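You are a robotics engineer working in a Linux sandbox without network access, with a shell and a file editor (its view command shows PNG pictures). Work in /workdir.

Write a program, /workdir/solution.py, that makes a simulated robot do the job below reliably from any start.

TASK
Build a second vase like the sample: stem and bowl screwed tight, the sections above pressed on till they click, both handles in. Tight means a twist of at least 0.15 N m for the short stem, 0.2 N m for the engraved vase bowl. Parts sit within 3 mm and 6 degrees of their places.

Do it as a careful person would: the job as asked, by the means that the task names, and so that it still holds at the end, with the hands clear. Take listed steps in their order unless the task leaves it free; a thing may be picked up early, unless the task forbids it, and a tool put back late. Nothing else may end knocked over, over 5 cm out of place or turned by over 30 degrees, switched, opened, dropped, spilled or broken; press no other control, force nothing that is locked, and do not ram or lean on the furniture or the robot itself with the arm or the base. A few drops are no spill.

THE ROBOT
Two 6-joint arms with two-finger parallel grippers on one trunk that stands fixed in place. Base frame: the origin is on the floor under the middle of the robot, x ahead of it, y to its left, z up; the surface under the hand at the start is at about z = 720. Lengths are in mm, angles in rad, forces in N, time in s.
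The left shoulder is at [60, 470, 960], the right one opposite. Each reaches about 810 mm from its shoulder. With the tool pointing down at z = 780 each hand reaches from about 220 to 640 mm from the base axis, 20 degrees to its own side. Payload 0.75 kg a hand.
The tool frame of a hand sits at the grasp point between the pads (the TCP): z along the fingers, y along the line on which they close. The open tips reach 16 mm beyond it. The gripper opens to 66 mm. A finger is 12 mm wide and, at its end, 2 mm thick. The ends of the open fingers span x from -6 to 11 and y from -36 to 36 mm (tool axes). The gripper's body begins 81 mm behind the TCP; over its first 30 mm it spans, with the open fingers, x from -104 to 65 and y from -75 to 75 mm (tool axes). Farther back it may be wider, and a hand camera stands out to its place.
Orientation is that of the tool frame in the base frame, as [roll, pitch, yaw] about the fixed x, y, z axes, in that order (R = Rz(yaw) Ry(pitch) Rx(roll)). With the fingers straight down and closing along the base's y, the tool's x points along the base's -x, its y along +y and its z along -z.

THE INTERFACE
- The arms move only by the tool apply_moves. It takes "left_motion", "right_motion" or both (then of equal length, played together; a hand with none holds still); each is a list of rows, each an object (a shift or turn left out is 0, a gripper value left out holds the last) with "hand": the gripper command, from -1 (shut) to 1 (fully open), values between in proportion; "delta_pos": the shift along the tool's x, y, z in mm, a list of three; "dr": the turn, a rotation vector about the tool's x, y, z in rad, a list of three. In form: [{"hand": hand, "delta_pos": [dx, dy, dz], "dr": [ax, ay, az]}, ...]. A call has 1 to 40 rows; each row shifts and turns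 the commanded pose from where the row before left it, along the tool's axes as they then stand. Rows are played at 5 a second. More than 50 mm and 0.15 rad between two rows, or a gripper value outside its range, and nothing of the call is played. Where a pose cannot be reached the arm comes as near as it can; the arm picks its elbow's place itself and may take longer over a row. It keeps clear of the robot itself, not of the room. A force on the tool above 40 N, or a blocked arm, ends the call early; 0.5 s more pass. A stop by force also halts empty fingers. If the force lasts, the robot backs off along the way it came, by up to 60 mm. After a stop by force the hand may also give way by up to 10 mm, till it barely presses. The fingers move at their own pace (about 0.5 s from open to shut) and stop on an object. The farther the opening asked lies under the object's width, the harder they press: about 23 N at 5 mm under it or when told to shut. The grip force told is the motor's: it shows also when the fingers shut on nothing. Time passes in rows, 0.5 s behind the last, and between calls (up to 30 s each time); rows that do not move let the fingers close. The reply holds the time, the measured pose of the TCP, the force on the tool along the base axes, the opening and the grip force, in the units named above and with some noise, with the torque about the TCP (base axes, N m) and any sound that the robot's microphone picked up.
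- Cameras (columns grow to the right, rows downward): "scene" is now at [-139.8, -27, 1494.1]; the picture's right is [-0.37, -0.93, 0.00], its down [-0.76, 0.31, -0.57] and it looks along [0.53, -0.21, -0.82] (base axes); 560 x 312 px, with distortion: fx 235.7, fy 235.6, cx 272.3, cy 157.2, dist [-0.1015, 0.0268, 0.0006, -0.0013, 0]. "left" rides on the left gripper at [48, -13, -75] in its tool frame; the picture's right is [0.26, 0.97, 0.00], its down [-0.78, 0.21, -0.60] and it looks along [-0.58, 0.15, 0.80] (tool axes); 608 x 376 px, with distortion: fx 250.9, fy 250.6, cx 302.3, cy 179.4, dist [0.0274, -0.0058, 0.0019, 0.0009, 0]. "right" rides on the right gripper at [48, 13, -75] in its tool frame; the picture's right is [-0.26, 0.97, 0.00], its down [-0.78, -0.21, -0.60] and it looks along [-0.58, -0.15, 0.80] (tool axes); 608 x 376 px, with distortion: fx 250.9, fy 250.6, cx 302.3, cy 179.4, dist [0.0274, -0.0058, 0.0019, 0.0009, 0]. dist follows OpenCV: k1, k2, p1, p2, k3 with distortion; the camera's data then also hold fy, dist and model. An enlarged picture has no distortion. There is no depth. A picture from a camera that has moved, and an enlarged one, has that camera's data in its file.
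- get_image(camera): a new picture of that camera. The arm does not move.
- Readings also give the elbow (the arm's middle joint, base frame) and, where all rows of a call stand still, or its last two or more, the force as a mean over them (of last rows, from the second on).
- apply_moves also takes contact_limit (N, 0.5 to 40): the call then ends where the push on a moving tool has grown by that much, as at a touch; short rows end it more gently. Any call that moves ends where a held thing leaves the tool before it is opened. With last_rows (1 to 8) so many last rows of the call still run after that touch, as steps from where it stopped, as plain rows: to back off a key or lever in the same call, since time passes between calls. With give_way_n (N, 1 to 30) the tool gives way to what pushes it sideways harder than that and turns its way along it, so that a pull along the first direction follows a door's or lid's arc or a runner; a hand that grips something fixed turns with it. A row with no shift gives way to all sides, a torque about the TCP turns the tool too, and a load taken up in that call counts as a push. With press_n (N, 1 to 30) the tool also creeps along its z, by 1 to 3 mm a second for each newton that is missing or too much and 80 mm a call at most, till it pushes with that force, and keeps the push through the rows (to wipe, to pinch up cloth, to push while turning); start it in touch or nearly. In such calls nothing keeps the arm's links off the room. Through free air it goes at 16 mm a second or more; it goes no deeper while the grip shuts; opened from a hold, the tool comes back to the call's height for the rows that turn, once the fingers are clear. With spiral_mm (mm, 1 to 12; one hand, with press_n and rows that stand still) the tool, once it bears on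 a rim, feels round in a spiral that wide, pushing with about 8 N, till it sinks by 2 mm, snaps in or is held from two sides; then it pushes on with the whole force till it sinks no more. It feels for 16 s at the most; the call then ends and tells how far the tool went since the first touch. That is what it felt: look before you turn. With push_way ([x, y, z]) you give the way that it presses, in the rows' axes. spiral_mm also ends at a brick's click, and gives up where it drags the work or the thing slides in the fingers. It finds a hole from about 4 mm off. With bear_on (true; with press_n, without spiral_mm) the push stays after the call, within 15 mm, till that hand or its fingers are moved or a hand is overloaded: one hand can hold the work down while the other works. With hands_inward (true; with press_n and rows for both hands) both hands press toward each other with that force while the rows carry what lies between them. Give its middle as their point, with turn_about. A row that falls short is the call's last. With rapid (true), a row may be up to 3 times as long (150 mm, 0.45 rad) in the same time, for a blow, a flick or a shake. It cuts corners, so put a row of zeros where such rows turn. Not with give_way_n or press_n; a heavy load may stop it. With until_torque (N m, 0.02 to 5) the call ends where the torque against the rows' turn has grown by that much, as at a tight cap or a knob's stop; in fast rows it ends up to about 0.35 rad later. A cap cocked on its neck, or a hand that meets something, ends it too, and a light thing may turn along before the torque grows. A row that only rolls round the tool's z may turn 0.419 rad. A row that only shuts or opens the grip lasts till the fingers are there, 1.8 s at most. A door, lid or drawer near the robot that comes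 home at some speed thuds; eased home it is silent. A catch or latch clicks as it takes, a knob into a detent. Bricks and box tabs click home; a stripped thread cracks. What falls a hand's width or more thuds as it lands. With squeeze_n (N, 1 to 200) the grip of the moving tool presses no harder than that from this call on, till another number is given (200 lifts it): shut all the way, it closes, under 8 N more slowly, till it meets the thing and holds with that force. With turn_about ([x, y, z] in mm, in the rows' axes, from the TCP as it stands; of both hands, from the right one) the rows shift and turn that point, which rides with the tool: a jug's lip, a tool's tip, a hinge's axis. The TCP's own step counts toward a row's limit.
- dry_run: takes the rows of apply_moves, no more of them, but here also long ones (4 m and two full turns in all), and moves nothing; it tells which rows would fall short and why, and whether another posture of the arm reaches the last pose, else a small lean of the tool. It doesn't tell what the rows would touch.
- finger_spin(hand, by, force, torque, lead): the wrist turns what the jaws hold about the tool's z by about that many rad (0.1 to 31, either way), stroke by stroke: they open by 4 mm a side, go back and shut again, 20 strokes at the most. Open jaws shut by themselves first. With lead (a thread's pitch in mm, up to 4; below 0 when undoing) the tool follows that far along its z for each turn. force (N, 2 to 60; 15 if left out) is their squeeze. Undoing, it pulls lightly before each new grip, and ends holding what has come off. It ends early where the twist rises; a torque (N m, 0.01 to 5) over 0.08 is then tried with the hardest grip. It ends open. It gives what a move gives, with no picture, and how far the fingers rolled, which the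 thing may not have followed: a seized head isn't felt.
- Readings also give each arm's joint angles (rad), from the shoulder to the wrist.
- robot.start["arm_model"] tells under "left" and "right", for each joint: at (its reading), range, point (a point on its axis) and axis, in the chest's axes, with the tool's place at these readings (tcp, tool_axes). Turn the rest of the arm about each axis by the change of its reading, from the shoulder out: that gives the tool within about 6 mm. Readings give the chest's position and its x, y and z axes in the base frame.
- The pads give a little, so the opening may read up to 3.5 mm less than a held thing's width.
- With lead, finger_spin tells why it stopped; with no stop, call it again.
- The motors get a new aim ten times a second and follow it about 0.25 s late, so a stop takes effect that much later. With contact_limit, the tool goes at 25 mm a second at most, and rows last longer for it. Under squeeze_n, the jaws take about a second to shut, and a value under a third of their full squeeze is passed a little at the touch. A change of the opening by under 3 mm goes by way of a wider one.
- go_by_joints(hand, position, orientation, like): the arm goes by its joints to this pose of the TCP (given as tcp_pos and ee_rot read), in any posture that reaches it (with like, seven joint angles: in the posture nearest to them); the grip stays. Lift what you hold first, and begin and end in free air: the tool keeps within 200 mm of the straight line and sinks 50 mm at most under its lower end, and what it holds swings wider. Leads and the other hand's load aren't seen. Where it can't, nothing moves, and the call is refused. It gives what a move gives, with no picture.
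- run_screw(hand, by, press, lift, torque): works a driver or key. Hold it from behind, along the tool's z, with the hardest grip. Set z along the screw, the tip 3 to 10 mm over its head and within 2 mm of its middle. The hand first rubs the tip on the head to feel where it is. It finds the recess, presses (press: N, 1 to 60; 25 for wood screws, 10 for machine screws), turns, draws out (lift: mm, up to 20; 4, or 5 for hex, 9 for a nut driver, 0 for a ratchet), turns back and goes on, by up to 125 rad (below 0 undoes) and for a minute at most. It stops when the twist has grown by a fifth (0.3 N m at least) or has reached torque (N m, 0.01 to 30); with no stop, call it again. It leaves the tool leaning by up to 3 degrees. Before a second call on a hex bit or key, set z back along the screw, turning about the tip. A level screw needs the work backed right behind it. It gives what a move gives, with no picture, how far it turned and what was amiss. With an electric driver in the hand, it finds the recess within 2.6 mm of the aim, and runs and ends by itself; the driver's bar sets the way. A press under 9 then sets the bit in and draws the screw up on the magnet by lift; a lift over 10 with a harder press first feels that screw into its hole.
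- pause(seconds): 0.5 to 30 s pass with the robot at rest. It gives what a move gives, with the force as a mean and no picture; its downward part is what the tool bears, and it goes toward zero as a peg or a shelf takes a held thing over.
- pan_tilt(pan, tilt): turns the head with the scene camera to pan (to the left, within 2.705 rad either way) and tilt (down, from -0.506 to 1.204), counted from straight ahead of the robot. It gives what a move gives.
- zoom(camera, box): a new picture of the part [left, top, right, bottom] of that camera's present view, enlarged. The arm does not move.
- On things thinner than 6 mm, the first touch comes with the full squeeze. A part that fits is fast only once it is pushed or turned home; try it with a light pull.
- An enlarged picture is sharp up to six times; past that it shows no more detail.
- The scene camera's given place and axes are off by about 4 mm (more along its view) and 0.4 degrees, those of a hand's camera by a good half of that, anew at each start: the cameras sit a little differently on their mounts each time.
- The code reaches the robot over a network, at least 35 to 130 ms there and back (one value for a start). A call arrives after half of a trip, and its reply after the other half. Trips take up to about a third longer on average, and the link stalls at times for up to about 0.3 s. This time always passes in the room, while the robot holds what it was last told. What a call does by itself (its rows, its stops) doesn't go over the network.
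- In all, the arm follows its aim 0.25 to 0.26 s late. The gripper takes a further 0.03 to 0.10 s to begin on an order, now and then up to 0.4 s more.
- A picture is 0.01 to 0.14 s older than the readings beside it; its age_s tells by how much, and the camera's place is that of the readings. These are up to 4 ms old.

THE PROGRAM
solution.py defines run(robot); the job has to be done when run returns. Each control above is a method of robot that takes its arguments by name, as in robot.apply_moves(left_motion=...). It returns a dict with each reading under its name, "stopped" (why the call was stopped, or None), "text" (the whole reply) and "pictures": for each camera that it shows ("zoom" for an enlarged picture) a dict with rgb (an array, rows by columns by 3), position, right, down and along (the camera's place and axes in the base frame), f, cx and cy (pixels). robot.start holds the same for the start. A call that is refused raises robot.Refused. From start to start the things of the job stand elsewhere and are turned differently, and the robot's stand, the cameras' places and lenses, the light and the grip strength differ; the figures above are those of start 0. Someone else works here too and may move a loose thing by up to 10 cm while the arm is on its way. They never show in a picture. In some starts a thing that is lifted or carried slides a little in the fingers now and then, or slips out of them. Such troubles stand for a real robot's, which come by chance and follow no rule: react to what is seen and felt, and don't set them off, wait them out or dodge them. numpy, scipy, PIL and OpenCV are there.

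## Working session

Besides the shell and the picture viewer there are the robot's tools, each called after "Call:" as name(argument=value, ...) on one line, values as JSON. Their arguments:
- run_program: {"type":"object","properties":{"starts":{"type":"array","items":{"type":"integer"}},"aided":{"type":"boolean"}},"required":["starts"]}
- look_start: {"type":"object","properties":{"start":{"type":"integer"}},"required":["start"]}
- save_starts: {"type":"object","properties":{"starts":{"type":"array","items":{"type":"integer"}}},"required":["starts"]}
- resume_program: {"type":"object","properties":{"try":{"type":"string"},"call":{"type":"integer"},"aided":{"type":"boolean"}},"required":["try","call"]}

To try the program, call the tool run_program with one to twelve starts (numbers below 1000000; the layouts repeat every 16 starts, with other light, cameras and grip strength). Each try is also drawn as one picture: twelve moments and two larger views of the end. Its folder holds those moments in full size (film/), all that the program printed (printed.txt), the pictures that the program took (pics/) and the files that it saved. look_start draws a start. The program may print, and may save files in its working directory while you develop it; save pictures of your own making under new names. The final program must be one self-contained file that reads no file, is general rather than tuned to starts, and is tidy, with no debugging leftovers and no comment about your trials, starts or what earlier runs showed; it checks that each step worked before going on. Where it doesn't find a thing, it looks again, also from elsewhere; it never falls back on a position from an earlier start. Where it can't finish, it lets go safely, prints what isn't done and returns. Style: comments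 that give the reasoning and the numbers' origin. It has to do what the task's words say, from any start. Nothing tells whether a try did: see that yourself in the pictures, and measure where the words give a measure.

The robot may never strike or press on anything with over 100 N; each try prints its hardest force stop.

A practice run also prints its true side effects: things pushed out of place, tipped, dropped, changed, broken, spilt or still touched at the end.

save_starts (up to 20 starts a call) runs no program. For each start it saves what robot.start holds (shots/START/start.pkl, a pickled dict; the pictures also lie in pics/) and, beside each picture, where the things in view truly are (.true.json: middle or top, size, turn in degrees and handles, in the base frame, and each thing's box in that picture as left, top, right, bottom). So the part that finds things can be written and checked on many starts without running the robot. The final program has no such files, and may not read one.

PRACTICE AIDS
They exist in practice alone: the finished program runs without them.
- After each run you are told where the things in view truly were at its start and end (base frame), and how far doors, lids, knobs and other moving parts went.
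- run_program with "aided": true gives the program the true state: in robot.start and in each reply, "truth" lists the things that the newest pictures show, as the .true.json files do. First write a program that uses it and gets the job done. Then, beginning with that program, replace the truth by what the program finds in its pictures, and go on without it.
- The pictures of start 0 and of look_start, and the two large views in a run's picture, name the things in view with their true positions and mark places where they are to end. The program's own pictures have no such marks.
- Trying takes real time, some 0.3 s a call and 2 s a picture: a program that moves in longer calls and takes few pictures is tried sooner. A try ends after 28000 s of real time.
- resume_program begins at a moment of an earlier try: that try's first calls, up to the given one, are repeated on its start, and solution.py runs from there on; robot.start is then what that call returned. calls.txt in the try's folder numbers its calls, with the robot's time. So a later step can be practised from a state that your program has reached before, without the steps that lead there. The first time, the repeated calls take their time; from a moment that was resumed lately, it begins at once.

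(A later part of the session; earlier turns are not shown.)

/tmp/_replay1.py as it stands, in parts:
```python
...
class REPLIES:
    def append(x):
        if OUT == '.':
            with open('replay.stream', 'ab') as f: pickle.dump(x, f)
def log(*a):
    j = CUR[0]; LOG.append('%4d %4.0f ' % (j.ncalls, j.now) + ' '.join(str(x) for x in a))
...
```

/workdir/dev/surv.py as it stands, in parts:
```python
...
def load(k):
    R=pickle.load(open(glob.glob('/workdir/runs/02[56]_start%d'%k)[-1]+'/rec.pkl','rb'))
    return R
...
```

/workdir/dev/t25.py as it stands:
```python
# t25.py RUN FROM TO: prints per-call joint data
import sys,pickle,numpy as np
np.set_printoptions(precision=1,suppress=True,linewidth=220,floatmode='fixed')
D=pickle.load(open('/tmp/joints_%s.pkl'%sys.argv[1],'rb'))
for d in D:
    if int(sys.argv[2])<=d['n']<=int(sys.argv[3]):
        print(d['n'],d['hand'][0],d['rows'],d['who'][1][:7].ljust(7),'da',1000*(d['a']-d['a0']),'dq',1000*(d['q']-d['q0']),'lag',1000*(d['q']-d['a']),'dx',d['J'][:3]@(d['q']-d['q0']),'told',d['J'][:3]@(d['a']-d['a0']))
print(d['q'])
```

```bash
cd /workdir; for s in 028_start0 028_start5 029_start2 029_start3 029_start8 029_start9 029_start10 029_start13; do echo == $s; awk '/STEP 14/,/take handle|take block/' runs/$s/log.txt | cut -c1-220 | grep -v "watch\|STEP\|take"; done
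```

```text
== 028_start0
 760 1350     observe first vase 730:0.81 top 41:0.51 fing 0.75 vase [-0.4  0.4  0.7] cam [ 0.4  1.3 -0.6] rel [-0.02 -0.07] z 244.6 tilt 0.7
 763 1354       settle 3 calls [-0.28  0.44  0.06] [0.1 0.  0.2]
 765 1356       lower 6.9 [-1.22  0.45 -0.67] F [ 4.3 -3.7  1.4]
 766 1357       close gap 52.7 of 52.1 hold [  3.91   0.98 297.21]
 767 1363       orbit 3.2 [-4.39 -5.02  0.19] F [ 1.6 -2.4 -0.3] tz 0.15 gap 52.7
== 028_start5
 631 1056     observe first vase 717:0.73 top 49:0.67 fing 0.49 vase [-2.5  1.8  4.2] cam [-3.9  3.8  4.3] rel [-0.29 -0.47] z 245.1 tilt 0.3
 634 1060       settle 3 calls [ 0.46 -0.31 -0.97] [-0.   0.2  0.1]
 636 1062       lower 8.0 [-0.35  0.38  0.13] F [ 1.9 -3.4  0.4]
 637 1064       close gap 52.2 of 52.1 hold [  3.91  -0.83 298.45]
 638 1069       orbit 3.1 [-5.72 -2.46 -0.18] F [ 1.3 -2.9 -0.5] tz 0.26 gap 52.1
== 029_start2
 622 1140     observe first vase 689:0.82 top 37:0.62 fing 0.79 vase [-2.1 -1.1  0.6] cam [-1.6  1.   1.3] rel [-0.1  -0.25] z 244.6 tilt 0.6
 626 1145       settle 4 calls [ 0.32  0.39 -1.05] [ 0.   0.2 -0.2]
 628 1147       lower 8.1 [-0.17 -0.26  0.16] F [ 3.  -3.7  0.9]
 629 1149       close gap 53.7 of 52.1 hold [  4.4    2.5  297.51]
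 630 1154 # apply_moves heard: pop
 630 1154       orbit 3.2 [-7.43 -4.    1.01] F [ 1.5 -1.6  1.9] tz 0.06 gap 53.7
== 029_start3
 597 1062     observe first vase 690:0.74 top 55:0.49 fing 0.42 vase [ 0.2 -0.2  1.1] cam [3.3 1.3 1.9] rel [0.35 0.11] z 243.4 tilt 0.8
 600 1066       settle 3 calls [ 0.02 -0.61 -1.96] [ 0.1 -0.  -0. ]
 602 1068       lower 9.0 [ 0.1  -0.34 -0.65] F [ 0.1 -0.6  1.1]
 603 1070       close gap 53.4 of 52.1 hold [  3.39   1.5  295.56]
 604 1075       orbit 3.2 [-3.2  -2.94 -1.74] F [ 0.9 -1.6  1.2] tz 0.25 gap 50.8
== 029_start8
 644 1137     observe first vase 701:0.82 top 39:0.51 fing 0.35 vase [-3.1  1.7  2.1] cam [-2.2  4.2  1.2] rel [ 0.08 -0.07] z 244.2 tilt 0.6
 653 1147       settle 9 calls [ 0.08 -0.52 -1.85] [0.4 0.  0.1]
 655 1149       lower 8.8 [-0.37 -0.63 -0.28] F [ 3.1 -3.9  0.7]
 656 1151       close gap 52.0 of 52.1 hold [  1.42   3.34 297.04]
 657 1156       orbit 3.2 [-8.21 -6.82  0.45] F [ 0.5 -1.8  1.8] tz 0.21 gap 52.0
== 029_start9
 680 1213     observe first vase 717:0.79 top 35:0.69 fing 0.58 vase [ 0.6 -0.7  1.4] cam [1.2 1.5 1.5] rel [0.1 0.3] z 244.0 tilt 1.0
 683 1218       settle 3 calls [-0.12 -0.07 -0.2 ] [ 0.2 -0.  -0.1]
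 686 1221       lower 7.2 [-0.6  -0.02 -0.07] F [ 3.5 -4.   1.2]
 687 1222       close gap 53.6 of 52.1 hold [  0.46   1.45 297.04]
 688 1227       orbit 3.1 [-6.92 -5.32 -0.16] F [ 2.5 -3.5  2.2] tz 0.28 gap 53.6
== 029_start10
 695 1307     observe first vase 686:0.81 top 44:0.55 fing 0.48 vase [ 1.3 -2.9  1.5] cam [ 2.9 -1.   3. ] rel [0.28 0.11] z 243.9 tilt 0.7
 698 1311       settle 3 calls [-0.13 -0.03 -1.01] [0.3 0.2 0.2]
 700 1314       lower 8.0 [-0.19  0.38 -0.98] F [ 2.4 -4.   0.5]
 701 1315       close gap 53.8 of 52.1 hold [  3.09   2.   295.94]
 702 1321       orbit 3.1 [-9.18 -4.16  0.19] F [ 1.7 -3.   1. ] tz 0.18 gap 53.8
== 029_start13
 735 1268     observe first vase 701:0.76 top 62:0.48 fing 0.47 vase [ 0.8 -2.3  3.2] cam [4.1 2.1 0.2] rel [0.08 0.08] z 243.4 tilt 0.1
 737 1272       settle 2 calls [-0.7  -0.1  -1.64] [-0.   0.1 -0.3]
 739 1274       lower 8.6 [-0.9   0.69 -1.28] F [ 3.5 -3.1  1.4]
 740 1276       close gap 52.3 of 52.1 hold [  2.13   2.32 295.38]
 741 1281       orbit 3.2 [-6.3  -3.51  0.12] F [ 1.8 -2.2  1.1] tz 0.21 gap 52.4
```

```bash
cd /workdir; cat > dev/truth.py <<'E'
# truth.py RUN FROM TO [words]: the true states in the replies
import pickle,sys,glob
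f=glob.glob('/workdir/runs/%s/replay.stream'%sys.argv[1])[0]; words=sys.argv[4:]
with open(f,'rb') as g:
    while g.peek(1):
        n,name,r=pickle.load(g)
        if isinstance(r,str) or not int(sys.argv[2])<=n<=int(sys.argv[3]): continue
        T=[t for t in r.get('truth') or [] if not words or any(w in t['name'] for w in words)]
        if T: print(n,name,' '.join('%s %s y%.0f t%s;'%(t['name'].split()[-1],[int(x) for x in t['centre']],t['yaw'],t['tilt']) for t in T))
E
python3 dev/truth.py 029_start2 627 636 foot bowl band shoulder collar neck knop mouth | cut -c1-420; echo; python3 dev/truth.py 029_start8 655 660 foot bowl band shoulder collar neck knop mouth | cut -c1-420; grep -i -E "pop|snap|joint|fit" runs/029_start2/printed.txt | head; ls runs/029_start2; tail -5 runs/029_start2/calls.txt
```

```text
627 apply_moves foot [333, 77, 741] y122 t0; bead [333, 77, 747] y134 t0; bowl [333, 77, 810] y-112 t0; band [333, 77, 843] y-78 t0; shoulder [333, 77, 873] y64 t0; collar [333, 77, 902] y-90 t0; neck [333, 77, 927] y-156 t0; knop [333, 77, 956] y-150 t0; mouth [333, 77, 986] y-115 t0;
628 apply_moves foot [333, 77, 741] y122 t0; bead [333, 77, 747] y134 t0; bowl [333, 77, 810] y-112 t0; band [333, 77, 843] y-78 t0; shoulder [333, 77, 873] y64 t0; collar [333, 77, 902] y-90 t0; neck [333, 77, 927] y-156 t0; knop [333, 77, 956] y-150 t0; mouth [333, 77, 986] y-115 t0;
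629 apply_moves foot [333, 77, 741] y122 t0; bead [333, 77, 747] y134 t0; bowl [333, 77, 810] y-112 t0; band [333, 77, 843] y-78 t0; shoulder [333, 77, 873] y64 t0; collar [333, 77, 902] y-90 t0; neck [333, 77, 927] y-156 t0; knop [333, 77, 956] y-150 t0; mouth [333, 77, 986] y-115 t0;
630 apply_moves foot [330, 77, 742] y25 t0; bead [330, 77, 747] y37 t0; bowl [330, 77, 810] y151 t0; band [330, 77, 843] y-175 t0; shoulder [330, 76, 873] y-33 t0; collar [330, 76, 902] y173 t0; neck [330, 76, 927] y107 t0; knop [330, 76, 957] y30 t1; mouth [329, 76, 987] y65 t1;
631 apply_moves foot [330, 77, 741] y25 t0; bead [330, 77, 747] y37 t0; bowl [330, 77, 810] y151 t0; band [330, 77, 843] y-175 t0; shoulder [330, 77, 873] y-33 t0; collar [330, 77, 902] y173 t0; neck [330, 77, 927] y107 t0; knop [330, 76, 957] y30 t1; mouth [329, 76, 987] y65 t1;
632 apply_moves foot [330, 77, 741] y25 t0; bead [330, 77, 747] y37 t0; bowl [330, 77, 810] y151 t0; band [330, 77, 843] y-175 t0; shoulder [330, 77, 873] y-33 t0; collar [330, 77, 902] y173 t0; neck [330, 77, 927] y107 t0; knop [330, 77, 957] y30 t0; mouth [330, 76, 987] y65 t0;
633 apply_moves foot [330, 77, 741] y25 t0; bead [330, 77, 747] y37 t0; bowl [330, 77, 810] y151 t0; band [330, 77, 843] y-175 t0; shoulder [330, 77, 873] y-33 t0; collar [330, 77, 902] y173 t0; neck [330, 77, 927] y107 t0; knop [330, 77, 957] y30 t0; mouth [330, 76, 987] y65 t0;
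634 apply_moves foot [330, 77, 741] y25 t0; bead [330, 77, 747] y37 t0; bowl [330, 77, 810] y151 t0; band [330, 77, 843] y-175 t0; shoulder [330, 77, 873] y-33 t0; collar [330, 77, 902] y173 t0; neck [330, 77, 927] y107 t0; knop [330, 77, 957] y30 t0; mouth [330, 76, 987] y65 t0;
635 apply_moves foot [330, 77, 741] y25 t0; bead [330, 77, 747] y37 t0; bowl [330, 77, 810] y151 t0; band [330, 77, 843] y-175 t0; shoulder [330, 77, 873] y-33 t0; collar [330, 77, 902] y173 t0; neck [330, 77, 927] y107 t0; knop [330, 77, 957] y30 t0; mouth [330, 76, 987] y65 t0;
636 zoom foot [330, 77, 741] y25 t0; bead [330, 77, 747] y37 t0; bowl [330, 77, 810] y151 t0; band [330, 77, 843] y-175 t0; shoulder [330, 77, 873] y-33 t0; collar [330, 77, 902] y173 t0; neck [330, 77, 927] y107 t0; knop [330, 77, 957] y30 t0; mouth [330, 76, 987] y65 t0;

655 apply_moves foot [340, 91, 741] y19 t0; bead [340, 92, 747] y-85 t0; bowl [340, 91, 810] y-2 t0; band [340, 91, 843] y-167 t0; shoulder [340, 91, 873] y-114 t0; collar [340, 91, 902] y-12 t0; neck [340, 91, 927] y-51 t0; knop [340, 91, 956] y140 t0; mouth [340, 91, 986] y-159 t0;
656 apply_moves foot [340, 91, 741] y19 t0; bead [340, 92, 747] y-85 t0; bowl [340, 91, 810] y-2 t0; band [340, 91, 843] y-167 t0; shoulder [340, 92, 873] y-114 t0; collar [340, 92, 902] y-12 t0; neck [340, 92, 927] y-51 t0; knop [340, 92, 956] y140 t0; mouth [340, 92, 986] y-159 t0;
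657 apply_moves foot [333, 86, 741] y-160 t0; bead [333, 86, 747] y96 t0; bowl [333, 86, 810] y179 t0; band [333, 86, 843] y13 t0; shoulder [333, 86, 873] y66 t0; collar [333, 87, 902] y169 t0; neck [333, 87, 927] y129 t0; knop [333, 87, 956] y-40 t0; mouth [333, 87, 986] y21 t0;
658 apply_moves foot [333, 86, 741] y-161 t0; bead [333, 86, 747] y95 t0; bowl [333, 86, 810] y178 t0; band [333, 86, 843] y13 t0; shoulder [333, 87, 873] y66 t0; collar [333, 87, 902] y168 t0; neck [333, 87, 927] y129 t0; knop [333, 87, 956] y-40 t0; mouth [333, 87, 986] y21 t0;
659 apply_moves foot [333, 86, 741] y-161 t0; bead [333, 86, 747] y95 t0; bowl [333, 86, 810] y178 t0; band [333, 86, 843] y13 t0; shoulder [333, 86, 873] y66 t0; collar [333, 86, 902] y168 t0; neck [333, 86, 927] y129 t0; knop [333, 86, 956] y-40 t0; mouth [333, 86, 986] y21 t0;
660 apply_moves foot [333, 86, 741] y-161 t0; bead [333, 86, 747] y95 t0; bowl [333, 86, 810] y178 t0; band [333, 86, 843] y13 t0; shoulder [333, 86, 873] y66 t0; collar [333, 86, 902] y168 t0; neck [333, 86, 927] y129 t0; knop [333, 86, 956] y-40 t0; mouth [333, 86, 986] y21 t0;
calls.txt
film
film.png
log.txt
pics
printed.txt
replay.pkl
replay.stream
solution.py
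709 1261.4 s apply_moves
710 1270.0 s apply_moves
711 1271.2 s apply_moves
712 1278.8 s apply_moves
713 1278.8 s zoom
```

```bash
cd /workdir; sed -n '/STEP 1 /,/RECOVER/p' runs/029_start1/log.txt | cut -c1-200; python3 dev/t25.py 029_start1 $(grep -m1 "settle" runs/029_start1/log.txt | awk '{a=$1-$4-1; b=$1+5} END{print a, b}'); python3 - <<'E'
import pickle,numpy as np
s=pickle.load(open('/workdir/shots/3/start.pkl','rb')); print(np.round(s['arm_model']['right']['range'],2).tolist())
E
python3 - <<'E'
import glob,re,collections,numpy as np
R=collections.defaultdict(list)
for f in sorted(glob.glob('/workdir/runs/02[89]*/log.txt')):
    for l in open(f):
        if '  take ' in l and 'TROUBLE' not in l: name=l.split()[3]
        if ' regard ' in l and 'TROUBLE' not in l: R[name].append(float(l.split()[3]))
for k,v in R.items(): print(k,np.sort(v))
E
```

```text
  40  128 STEP 1 prepare the site real 203
  40  128    site [391.59 118.1  720.  ] from [ 377.   -133.94  721.05]
  40  128   take foot right lean 0.60 cost 1.8
  43  148    confirm foot True match 0.65 moved [ 0.6 -2.1 -0.4] err [  2.6 -11. ]
  47  154       settle 4 calls [0.03 4.26 1.33] [-0.  -0.1  0.4]
  50  159       lower 20.8 [-0.44 -0.73  0.43] F [-3.1 -3.9  1.1]
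  51  160       close gap 7.1 of 7.0 hold [25.89  0.37 33.82]
  52  162  TROUBLE there is no place for the foot put < put < move < prepare < logged
  52  162  RECOVER
42 r 54 follow  da [ 1097.1  1601.9 -1183.2  -309.3   208.6  2585.0] dq [ 1087.0  1603.9 -1173.9  -307.6   208.7  2583.0] lag [-3.9 10.1 14.2  3.1 -0.7 -7.9] dx [-340.6  331.6 -507.1] told [-342.5  336.9 -504.2]
44 r 5 follow  da [ -26.1  -30.7  149.8   -2.8 -110.5   12.2] dq [ -29.2  -24.1  148.4   -4.6 -112.1   16.9] lag [-7.0 16.7 12.8  1.3 -2.3 -3.2] dx [ -0.1 -26.0 -25.8] told [ -1.1 -24.4 -23.0]
45 r 5 follow  da [ 0.0 -3.8  8.4  0.1 -3.3  0.8] dq [  1.5  -2.5  12.4  -0.3 -10.4   4.0] lag [-5.5 18.0 16.8  0.9 -9.3  0.1] dx [-1.2 -0.7 -2.0] told [-0.7 -1.0 -0.0]
46 r 5 follow  da [  0.0  -4.3   7.4   0.1  -3.1 -10.4] dq [ 0.3 -3.4  1.0  0.0  5.3 -6.0] lag [-5.3 18.9 10.4  0.8 -0.9  4.5] dx [-0.4 -0.4  1.9] told [-0.5 -0.7  0.4]
47 r 5 follow  da [-0.0  0.5  0.5  0.1 -0.0 11.5] dq [-0.7 -3.5 -0.9 -0.1 -0.2  6.0] lag [-6.0 14.9  9.0  0.7 -1.0 -1.0] dx [0.8 0.5 1.8] told [-0.1 -0.2 -0.3]
48 r 5 lower   da [ -0.0  18.7  -1.4   0.3 -16.4   5.3] dq [  0.5  14.1  -0.4   0.1 -14.5   0.0] lag [-5.4 10.3 10.0  0.5  0.9 -6.3] dx [-0.2  0.2 -7.8] told [ -0.1  -0.2 -10.0]
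49 r 5 lower   da [ -0.3  19.2  -2.5   0.0 -16.0   4.9] dq [ -0.3  20.1  -2.5  -0.1 -13.9   4.9] lag [-5.4 11.2 10.0  0.3  3.0 -6.3] dx [ -0.3  -0.8 -10.2] told [ -0.0  -0.3 -10.0]
50 r 2 lower   da [ 0.0  7.0 -5.5  0.0 -1.5  0.5] dq [-0.1  4.9 -1.3 -0.0 -2.8  0.1] lag [-5.5  9.1 14.2  0.3  1.6 -6.7] dx [-0.0 -0.1 -2.3] told [ 0.3  0.4 -2.4]
51 r 4 close_o da [ 0.0  0.0 -0.0 -0.0  0.0 -0.0] dq [ 0.1  0.3 -0.4 -0.0  0.0  2.0] lag [-5.4  9.5 13.8  0.2  1.7 -4.7] dx [-0.0  0.1 -0.1] told [ 0.0  0.0 -0.0]
52 r 9 follow  da [  -0.4 -113.5   11.5   -3.2   76.6  -33.6] dq [  1.7 -74.5  12.6   1.4  68.2 -25.0] lag [-3.4 48.4 14.9  4.8 -6.7  3.8] dx [-3.1 -1.9 38.5] told [ 1.3  1.3 57.7]
[-0.1 -0.6  2.0 -0.0  1.5 -0.0]
[[-3.05, 3.05], [-1.82, 1.22], [0.0, 0.0], [0.03, 3.11], [-3.05, 3.05], [-1.83, 2.2], [-3.05, 3.05]]
foot [0.83 0.86 0.88 0.88 0.92 0.92 0.93 0.93 0.93 0.96 0.97 0.98 0.99 0.99]
bead [0.91 0.92 0.95 0.95 0.95 0.96 0.96 0.97 0.97 0.97 0.97 0.98 0.98 0.98]
stem [0.88 0.89 0.9  0.91 0.92 0.92 0.93 0.93 0.94 0.94 0.94 0.96]
bowl [0.86 0.87 0.89 0.89 0.89 0.89 0.89 0.9  0.93 0.94 0.95 0.96]
band [0.82 0.83 0.84 0.84 0.87 0.88 0.88 0.9  0.92 0.92 0.92 0.92 0.93 0.93]
mouth [0.65 0.7  0.79 0.8  0.82 0.82 0.83 0.83 0.84 0.85 0.87]
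shoulder [0.39 0.77 0.79 0.83 0.83 0.84 0.86 0.87 0.87 0.89 0.89 0.91]
collar [0.9  0.9  0.91 0.91 0.92 0.92 0.92 0.93 0.94 0.95 0.95 0.96]
neck [0.37 0.39 0.41 0.82 0.84 0.85 0.86 0.87 0.87 0.88 0.89 0.89 0.89 0.9
 0.9  0.9 ]
knop [0.75 0.76 0.77 0.79 0.79 0.8  0.8  0.8  0.81 0.82 0.84 0.84 0.85]
handle [0.74 0.76 0.78 0.78 0.8  0.83 0.84 0.85 0.86 0.88 0.89 0.9  0.9  0.9
 0.9  0.91 0.92 0.92 0.94 0.94 0.96]
block [0.81 0.97 0.97]
```

```bash
cd /workdir; wc -l src/*.py; cat src/a_geom.py src/b_shapes.py src/c_parts.py
```

```text
    90 src/a_geom.py
   201 src/b_shapes.py
    81 src/c_parts.py
   365 src/d_vision.py
   458 src/e_arm.py
   257 src/f_cell.py
   181 src/g_plan.py
   389 src/h_job.py
  2022 total
import collections
import contextlib
import itertools
import math

import cv2
import numpy as np
from scipy.interpolate import CubicSpline
from scipy.linalg import block_diag
from scipy.spatial import ConvexHull
from scipy.spatial.transform import Rotation

TABLE = 720.0
UP = np.array([0.0, 0.0, 1.0])
DOWN = np.diag([-1.0, 1.0, -1.0])       # tool axes with the fingers straight down


# ---------------------------------------------------------------- geometry

def vec(*values):
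    return np.array(values, float)


def norm(v):
    return float(np.linalg.norm(v))


def unit(v):
    return v / np.maximum(np.linalg.norm(v, axis=-1, keepdims=True), 1e-9)


def rot(v):
    return cv2.Rodrigues(np.array(v, float))[0]


def rotvec(R):
    return Rotation.from_matrix(R).as_rotvec()


def wrap(angle, period=2 * math.pi):
    return (angle + period / 2) % period - period / 2


def frame(p=(0, 0, 0), R=np.eye(3)):
    T = np.eye(4)
    T[:3, :3], T[:3, 3] = R, p
    return T


def inverse(T):
    return frame(-T[:3, :3].T @ T[:3, 3], T[:3, :3].T)


def apply(T, P):
    return np.asarray(P, float) @ T[:3, :3].T + T[:3, 3]


def shifted(T, by):
    return frame(by) @ T


def twist(x, centre):
    """The motion that shifts `centre` by x[:3] and turns about it by x[3:]."""
    R = rot(x[3:])
    return frame(centre + x[:3] - R @ centre, R)


def difference(A, B):
    """Shift and turn (base axes) that take pose B to pose A."""
    return np.concatenate([A[..., :3, 3] - B[..., :3, 3], rotvec(A[..., :3, :3] @ np.swapaxes(B[..., :3, :3], -1, -2))], -1)


def swing(a, b):
    """The shortest turn from direction a to direction b, as a rotation vector."""
    axis = np.cross(unit(a), unit(b))
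    return unit(axis) * math.atan2(norm(axis), unit(a) @ unit(b))


def upright(T, about):
    """The pose T, turned about a point so that its z is vertical."""
    return twist(np.r_[0, 0, 0, swing(T[:3, 2], UP)], about) @ T


def heading(v):
    return np.arctan2(v[..., 1], v[..., 0])


def facing(P, towards, lean=0.0, turn=0.0):
    """A tool pose whose fingers lean from straight down toward a heading; its camera is behind them."""
    return frame(P, rot(UP * towards) @ rot([0, -lean, 0]) @ DOWN @ rot([0, 0, turn]))


# ---------------------------------------------------------------- shapes
# A solid gives its contour as seen from a point (points, tangents, outward
# normals, and whether each lies on the outline or on an inner crease) and
# tells which points lie inside it.

def merged(pieces):
    return tuple(np.concatenate(column) for column in zip(*pieces))


class Lathe:
    """A turned solid. The profile (radius, height) runs out along the bottom, up and in again."""
    CELL = 0.2

    def __init__(self, profile, faint=None):
        self.profile = np.array(profile, float)
        self.faint = faint      # above this height the profile is only a rough bound
        self.run = np.roll(self.profile, -1, axis=0) - self.profile
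        self.normal = unit(self.run[:, ::-1] * [1, -1])
        self.sharp = np.sum(self.normal * np.roll(self.normal, 1, axis=0), axis=1) < 0.8
        low, high = self.profile[:, 1].min(), self.profile[:, 1].max()
        radius = self.profile[:, 0].max()
        self.centre, self.bound = vec(0, 0, (low + high) / 2), math.hypot(radius, (high - low) / 2)
        self.low = low
        self.mask = np.zeros((int((high - low) / self.CELL) + 1, int(radius / self.CELL) + 1), np.uint8)
        cv2.fillPoly(self.mask, [np.int32(((self.profile - [0, low]) / self.CELL - 0.5) * 16)], 1, shift=4)

    def inside(self, P):
        row = np.floor((P[..., 2] - self.low) / self.CELL).astype(int)
        col = (np.hypot(P[..., 0], P[..., 1]) / self.CELL).astype(int)
        ok = (row >= 0) & (row < self.mask.shape[0]) & (col < self.mask.shape[1])
        return ok & (self.mask[np.where(ok, row, 0), np.where(ok, col, 0)] > 0)

    def contour(self, eye, spacing):
        (r, z), (nr, nz) = self.profile.T, self.normal.T
        far, towards = max(math.hypot(eye[0], eye[1]), 1e-6), heading(eye)
        offset = nz * (eye[2] - z) - nr * r
        # Each profile corner is a circle: it shows where just one of its two
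        # faces is turned to the eye, or where both are and it is a sharp crease.
        counts = np.maximum((2 * math.pi * r / spacing).astype(int), 1)
        i = np.repeat(np.arange(len(r)), counts)
        phi = 2 * math.pi * ((np.arange(len(i)) - np.repeat(np.cumsum(counts) - counts, counts) + 0.5) / counts[i])
        front, front_before = (nr[j] * far * np.cos(phi) + offset[j] > 0 for j in (i, i - 1))
        keep = ((front != front_before) | (front & self.sharp[i])) & (r[i] > 1)
        i, phi, outline = i[keep], phi[keep] + towards, (front != front_before)[keep]
        out = np.c_[np.cos(phi), np.sin(phi), np.zeros(len(phi))]
        mean = unit(self.normal[i] + self.normal[i - 1])
        circles = (out * r[i, None] + UP * z[i, None], np.cross(UP, out), out * mean[:, :1] + UP * mean[:, 1:], outline)
        # Each profile segment is a cone with two straight outline edges.
        length = np.linalg.norm(self.run, axis=1)
        s = np.arange(spacing / 2, length.sum(), spacing)
        i = np.searchsorted(np.cumsum(length), s)
        at = self.profile[i] + self.run[i] * (1 - (np.cumsum(length)[i] - s) / length[i])[:, None]
        keep = (np.abs(offset[i]) < np.abs(nr[i]) * far) & (at[:, 0] > 1)
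        i, at = np.tile(i[keep], 2), np.tile(at[keep], (2, 1))
        phi = towards + np.arccos(-offset[i] / (nr[i] * far)) * np.repeat([1, -1], len(i) // 2)
        out = np.c_[np.cos(phi), np.sin(phi), np.zeros(len(phi))]
        lines = (out * at[:, :1] + UP * at[:, 1:], unit(out * self.run[i, :1] + UP * self.run[i, 1:]),
                 out * nr[i, None] + UP * nz[i, None], np.ones(len(i), bool))
        points = merged([circles, lines])
        return points if self.faint is None else tuple(a[points[0][:, 2] < self.faint] for a in points)


class Hull:
    """The convex solid round some corners."""

    def __init__(self, corners, drawn=True, above=-1e3):
        self.corners, self.above = np.array(corners, float), above      # only edges above that z are drawn
        hull = ConvexHull(self.corners)
        self.planes = np.unique(hull.equations.round(5), axis=0)
        self.edges = [(*self.corners[np.delete(hull.simplices[a], k)], hull.equations[a, :3], hull.equations[b, :3])
                      for a in range(len(hull.simplices)) for k, b in enumerate(hull.neighbors[a])
                      if drawn and a < b and hull.equations[a, :3] @ hull.equations[b, :3] < 0.99]
        self.centre = (self.corners.min(0) + self.corners.max(0)) / 2
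        self.bound = np.linalg.norm(self.corners - self.centre, axis=1).max()

    def inside(self, P):
        return (P @ self.planes[:, :3].T + self.planes[:, 3] < 0).all(-1)

    def contour(self, eye, spacing):
        pieces = [(np.zeros((0, 3)),) * 3 + (np.zeros(0, bool),)]
        for a, b, n, m in self.edges:
            facing = int(n @ (eye - a) > 0) + int(m @ (eye - a) > 0)
            if facing:
                count = max(int(norm(b - a) / spacing), 1)
                ones = np.ones((count, 1))
                pieces.append((a + (b - a) * ((np.arange(count) + 0.5) / count)[:, None], ones * unit(b - a),
                               ones * unit(n + m), np.full(count, facing == 1)))
        points = merged(pieces)
        return tuple(a[points[0][:, 2] > self.above] for a in points)


def box(x, y, z, drawn=True):
    return Hull([(a, b, c) for a in x for b in y for c in z], drawn)


class Tube:
    """A round bar bent through some points of the x-z plane."""

    def __init__(self, points, radius, step=1.0):
        points = np.reshape(points, (-1, 2))
        run = np.r_[0, np.cumsum(np.linalg.norm(np.diff(points, axis=0), axis=1))]
        path = CubicSpline(run, points, bc_type='natural')(np.arange(0, run[-1], step))
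        self.path, self.radius, self.step = np.insert(path, 1, 0, axis=1), radius, step
        self.along = unit(np.gradient(self.path, axis=0))
        self.centre = (self.path.min(0) + self.path.max(0)) / 2
        self.bound = np.linalg.norm(self.path - self.centre, axis=1).max() + radius

    def inside(self, P):
        result = np.abs(P[..., 1]) < self.radius
        result[result] = np.linalg.norm(P[result][:, None] - self.path[2:-2], axis=-1).min(1, initial=99) < self.radius
        return result

    def contour(self, eye, spacing):
        every = max(int(round(spacing / self.step)), 1)
        path, along = self.path[1:-1:every], self.along[1:-1:every]
        side = np.cross(along, unit(eye - path))
        keep = np.linalg.norm(side, axis=1) > 0.4
        path, along, side = path[keep], along[keep], unit(side[keep])
        return merged([(path + sign * self.radius * side, along, sign * side, np.ones(len(path), bool))
                       for sign in (1, -1)])


class Wire:
    """A closed level line through points that lie close together: an outer rim, or a crease on a top face."""

    def __init__(self, points, along, rim):
        self.points, self.along, self.rim = points, unit(along), rim
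        self.step = norm(points[1] - points[0])
        self.centre, self.bound = points.mean(0), 0.0

    def contour(self, eye, spacing):
        every = max(int(round(spacing / self.step)), 1)
        along = self.along[::every]
        out = unit(np.cross(along, UP)) if self.rim else np.broadcast_to(UP, along.shape)
        return self.points[::every], along, out, np.full(len(along), self.rim)


def square(x, half, z):
    corners = vec(x, 0, z) + half * vec((1, 1, 0), (-1, 1, 0), (-1, -1, 0), (1, -1, 0), (1, 1, 0))
    points = np.concatenate([np.linspace(a, b, 25)[2:-2] for a, b in zip(corners, corners[1:])])
    return Wire(points, np.repeat(np.diff(corners, axis=0), 21, axis=0), False)


class Shape:
    """Solids of one colour. Its frame has z up from the middle of its bottom face.

    pillars: upright cylinders (x, y, radius, top) that cover it, for keeping clear.
    seat: the height of the face on which the next section comes to rest.
    fold: how many turns about its axis look alike (0: all).
    """

    def __init__(self, colour, solids, pillars=(), seat=0.0, fold=1):
        self.colour, self.solids, self.seat, self.fold = colour, solids, seat, fold
        self.pillars = np.reshape(np.array(pillars, float), (-1, 4))
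        self.radius = (np.hypot(*self.pillars[:, :2].T) + self.pillars[:, 2]).max(initial=0)
        self.height = self.pillars[:, 3].max(initial=0)
        self.middle = np.mean([solid.centre for solid in solids], axis=0)
        self.bound = max(norm(solid.centre - self.middle) + solid.bound for solid in solids)
        counts = (self.pillars[:, 3] / self.pillars[:, 2] / 2).astype(int) + 1      # of balls (centre, radius) to a pillar
        self.balls = np.array([(x, y, top * (k + 0.5) / count, math.hypot(radius, top / count / 2))
                               for (x, y, radius, top), count in zip(self.pillars, counts) for k in range(count)])


class Body:
    """A shape at a pose. Bodies with the same mover are fitted as one rigid piece; undrawn ones only hide others."""

    def __init__(self, shape, pose, mover=None, drawn=True):
        self.shape, self.pose, self.mover, self.drawn = shape, pose, mover, drawn


class Thing:
    """Shapes that move as one: a list of (shape, its pose in the thing's frame), and the thing's pose."""

    def __init__(self, pieces, pose):
        self.pieces, self.pose = list(pieces), pose

    @property
    def shape(self):
        return self.pieces[0][0]

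    @property
    def place(self):
        return self.pose[:3, 3]

    @property
    def middle(self):
        return apply(self.pose @ self.pieces[0][1], [0, 0, self.shape.height / 2])

    def stand(self, level):
        """Notes that it has been let go of, and stands upright at that level."""
        self.pose = frame([*self.place[:2], level], upright(self.pose, self.place)[:3, :3])

    def bodies(self, mover=None, drawn=True):
        return [Body(shape, self.pose @ place, mover, drawn) for shape, place in self.pieces]

    def posts(self):
        """Upright cylinders (x, y, radius, z of the top) that cover it."""
        return [(*apply(body.pose, [x, y, 0])[:2], radius, body.pose[2, 3] + top)
                for body in self.bodies() for x, y, radius, top in body.shape.pillars]


# ---------------------------------------------------------------- the kit
# Profiles (radius, height in mm) were fitted to enlarged pictures of each part, to about 0.15 mm.
# The seat heights add up to the sample's 288 mm.

def turned(colour, seat, *profile, more=(), pillars=(), fold=0, faint=None):
    profile = np.reshape(profile, (-1, 2))
    return Shape(colour, [Lathe(profile, faint), *more], [(0, 0, *profile.max(0)), *pillars], seat, fold)


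def fluted_rim():
    angle = np.linspace(0, 2 * math.pi, 240, endpoint=False)
    radius = 26.6 + 2.2 * np.cos(8 * angle)
    points = np.c_[radius * np.cos(angle), radius * np.sin(angle), np.full(240, 44.4)]
    return Wire(points, np.roll(points, -1, axis=0) - np.roll(points, 1, axis=0), True)


LUG = vec(31, 0, 28)        # the mouth of a handle's socket on the shoulder
LUGS = [solid for x in (LUG[0], -LUG[0]) for solid in (box((x - 7, x + 7), (-6.6, 6.6), (12, 28)), square(x, 3.45, 28))]

SHAPES = {
    'foot': turned('brass', 22.0, 0, 0, 32.9, 0, 33.1, 4, 26.7, 8.4, 20.3, 13, 16.6, 16.2, 14.3, 18.6, 13, 22.05,
                   3.67, 22.05, 3.67, 42.3, 3.1, 43.1, 0, 43.1),
    'bead': turned('black', 10.0, 4.44, 0, 15.3, 0, 17.7, 1.55, 18.5, 5, 17.7, 8.45, 15.3, 10, 4.44, 10),
    'stem': turned('brass', 30.0, 4.9, 0, 11.9, 0, 11.9, 3, 9.4, 6, 10.15, 7.35, 13.55, 11.15, 14.3, 14.9, 13.5, 18.9,
                   10.15, 22.6, 9.4, 24, 11.9, 26.9, 11.9, 29.95, 4.74, 29.95, 4.74, 38.6, 3.9, 39.9, 0, 39.9, 0, 12, 4, 12),
    'bowl': turned('brass', 50.0, 5.3, 0, 12.95, 0, 12.85, 6.1, 14.1, 9.85, 17.3, 15.4, 21.4, 21.3, 25.1, 28.7, 27.85, 37.1,
                   28.9, 42.3, 28.9, 50.1, 26.45, 50.1, 26.45, 55, 25.3, 56.1, 24.6, 56.1, 24.45, 50.7, 25, 45, 22.5, 29,
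                   14.3, 20, 13, 14, 0, 14, 0, 10, 5, 10),
    'band': turned('copper', 16.0, 27.25, 0, 29.25, 0, 29.95, 1.6, 29.8, 3.8, 29.8, 12.3, 29.95, 14.2, 29.3, 16.05,
                   25.55, 16.05, 25.55, 21, 24.35, 22.05, 23.7, 22.05, 23.7, 15.1, 27.25, 12),
    'shoulder': turned('brass', 43.0, 26.5, 0, 29.15, 0, 29.15, 9, 28.6, 13.35, 25.45, 22.1, 20.7, 30.2, 15.75, 37.4, 14.05, 41.6,
                       13.6, 43.2, 10.55, 43.2, 10.55, 49, 9.6, 50.2, 8.75, 50.2, 8.7, 42.4, 12.8, 35.8, 23, 22, 26.5, 8,
                       more=LUGS, pillars=[(x, 0, 9.6, 28) for x in (LUG[0], -LUG[0])], fold=2),
    'collar': turned('copper', 14.0, 11.3, 0, 13.9, 0, 15.6, 2.1, 15.95, 3.5, 16, 10.3, 15.35, 11.7, 13.05, 14.05,
                     9.5, 14.05, 9.5, 20, 8.55, 21.05, 7.7, 21.05, 7.7, 13.2, 11.3, 11.9),
    'neck': turned('black', 36.0, 10.3, 0, 12.9, 0, 12.35, 11.7, 11.45, 18, 10.9, 25.9, 10.9, 35.9, 8.2, 35.9, 8.2, 41.5,
                   7.1, 42.85, 6.35, 42.85, 6.35, 34.8, 7.7, 31.6, 10.3, 7),
    'knop': turned('brass', 22.0, 8.95, 0, 11.35, 0, 13.95, 3.35, 15.6, 8.9, 15.75, 12.2, 14.95, 16.1, 13.45, 19.5, 10.55, 22,
                   7.1, 22, 7.1, 27.6, 6.15, 28.9, 5.3, 28.9, 5.3, 21, 11, 16, 8.95, 7),
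    'mouth': turned('brass', 45.0, 7.4, 0, 10.25, 0, 10.25, 11.1, 11.35, 19.1, 13.3, 26.9, 15.7, 32.55, 19.5, 38.5, 23, 44,
                    22, 44, 14.5, 33, 8.5, 18.2, 7.3, 7.1, more=[fluted_rim()], pillars=[(0, 0, 28.8, 45)], fold=8, faint=34),
}
ORDER = list(SHAPES)
SEATS = dict(zip(ORDER, np.cumsum([0] + [shape.seat for shape in SHAPES.values()])))    # each section's bottom on the vase

# A handle's frame is at the bottom of its square peg, with x toward its bow.
PEG = 12.0
HANDLE = Shape('brass', [Tube([0, 18.8, 2, 26, 9.1, 33.5, 16.5, 41.3, 18.4, 50.9, 18.8, 63.1, 12.5, 72.9, 5.2, 77.8, -3.4, 75.9,
                               -6.1, 69.2, -3.7, 63.9, 1.4, 62.1], 3.95),
                         box((-5.05, 5.05), (-5.05, 5.05), (PEG, 18.7)), box((-3, 3), (-3, 3), (0, PEG))],
               [(-2, 0, 9, 82), (7, 0, 9, 82), (15, 0, 9, 78)])
SOCKETS = [frame(R=rot(UP * turn)) @ frame(LUG - UP * PEG) for turn in (0, math.pi)]     # in the shoulder's frame
BLOCK = Shape('wood', [box((-50, 50), (-25, 25), (0, 24))], [(x, y, 18, 24) for x in (-37, -12, 12, 37) for y in (-12, 12)],
              fold=2)
# Of the sample's sign only the sloping label is modelled.
SIGN = Shape('white', [Hull([(x, y, z + dz) for x, z in ((-15, 4), (12, 24)) for y in (-35, 35) for dz in (0, 0.3)])],
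             [(0, y, 23, 27) for y in (-24, 0, 24)])
# The robot's own base plate, as far as it hides and overhangs the table (from dry runs and pictures).
PLATE_EDGE, PLATE_TOP = 186.0, 835.0
PLATE = Shape('black', [box((-200, PLATE_EDGE), (-600, 600), (600, PLATE_TOP), drawn=False)])

# What is to be found on the table, as lists of pieces.
KIT = {'sample': [(SHAPES[name], frame(UP * SEATS[name])) for name in ORDER]
       + [(HANDLE, frame(UP * SEATS['shoulder']) @ socket) for socket in SOCKETS],
       'block': [(BLOCK, np.eye(4))] + [(HANDLE, frame([x, 0, 24 - PEG], rot(-UP * math.pi / 2))) for x in (-28, 28)],
       'sign': [(SIGN, np.eye(4))],
       **{name: [(shape, np.eye(4))] for name, shape in SHAPES.items()}}


def fingers(gap):
    """Both fingers in the tool frame, as fitted to pictures: a wedge at the tip, and a rough bound behind it."""
    tip = [(x, y, 16) for x in (-1.2, 8.7) for y in (-0.1, 1.5)]
    middle = [(x, y, -30) for x in (-18.2, 17.7) for y in (4.65, 22.2)]
    root = [(x, y, z) for x, z in ((-22, -62), (30, -55), (28, -40)) for y in (6, 28)]
    solids = []
    for side in (1, -1):
        place = lambda corners: (np.array(corners) + [0, gap / 2, 0]) * [1, side, 1]
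        solids += [Hull(place(tip + middle), above=-22), Hull(place(middle + root), drawn=False)]
    return Shape('black', solids)
```

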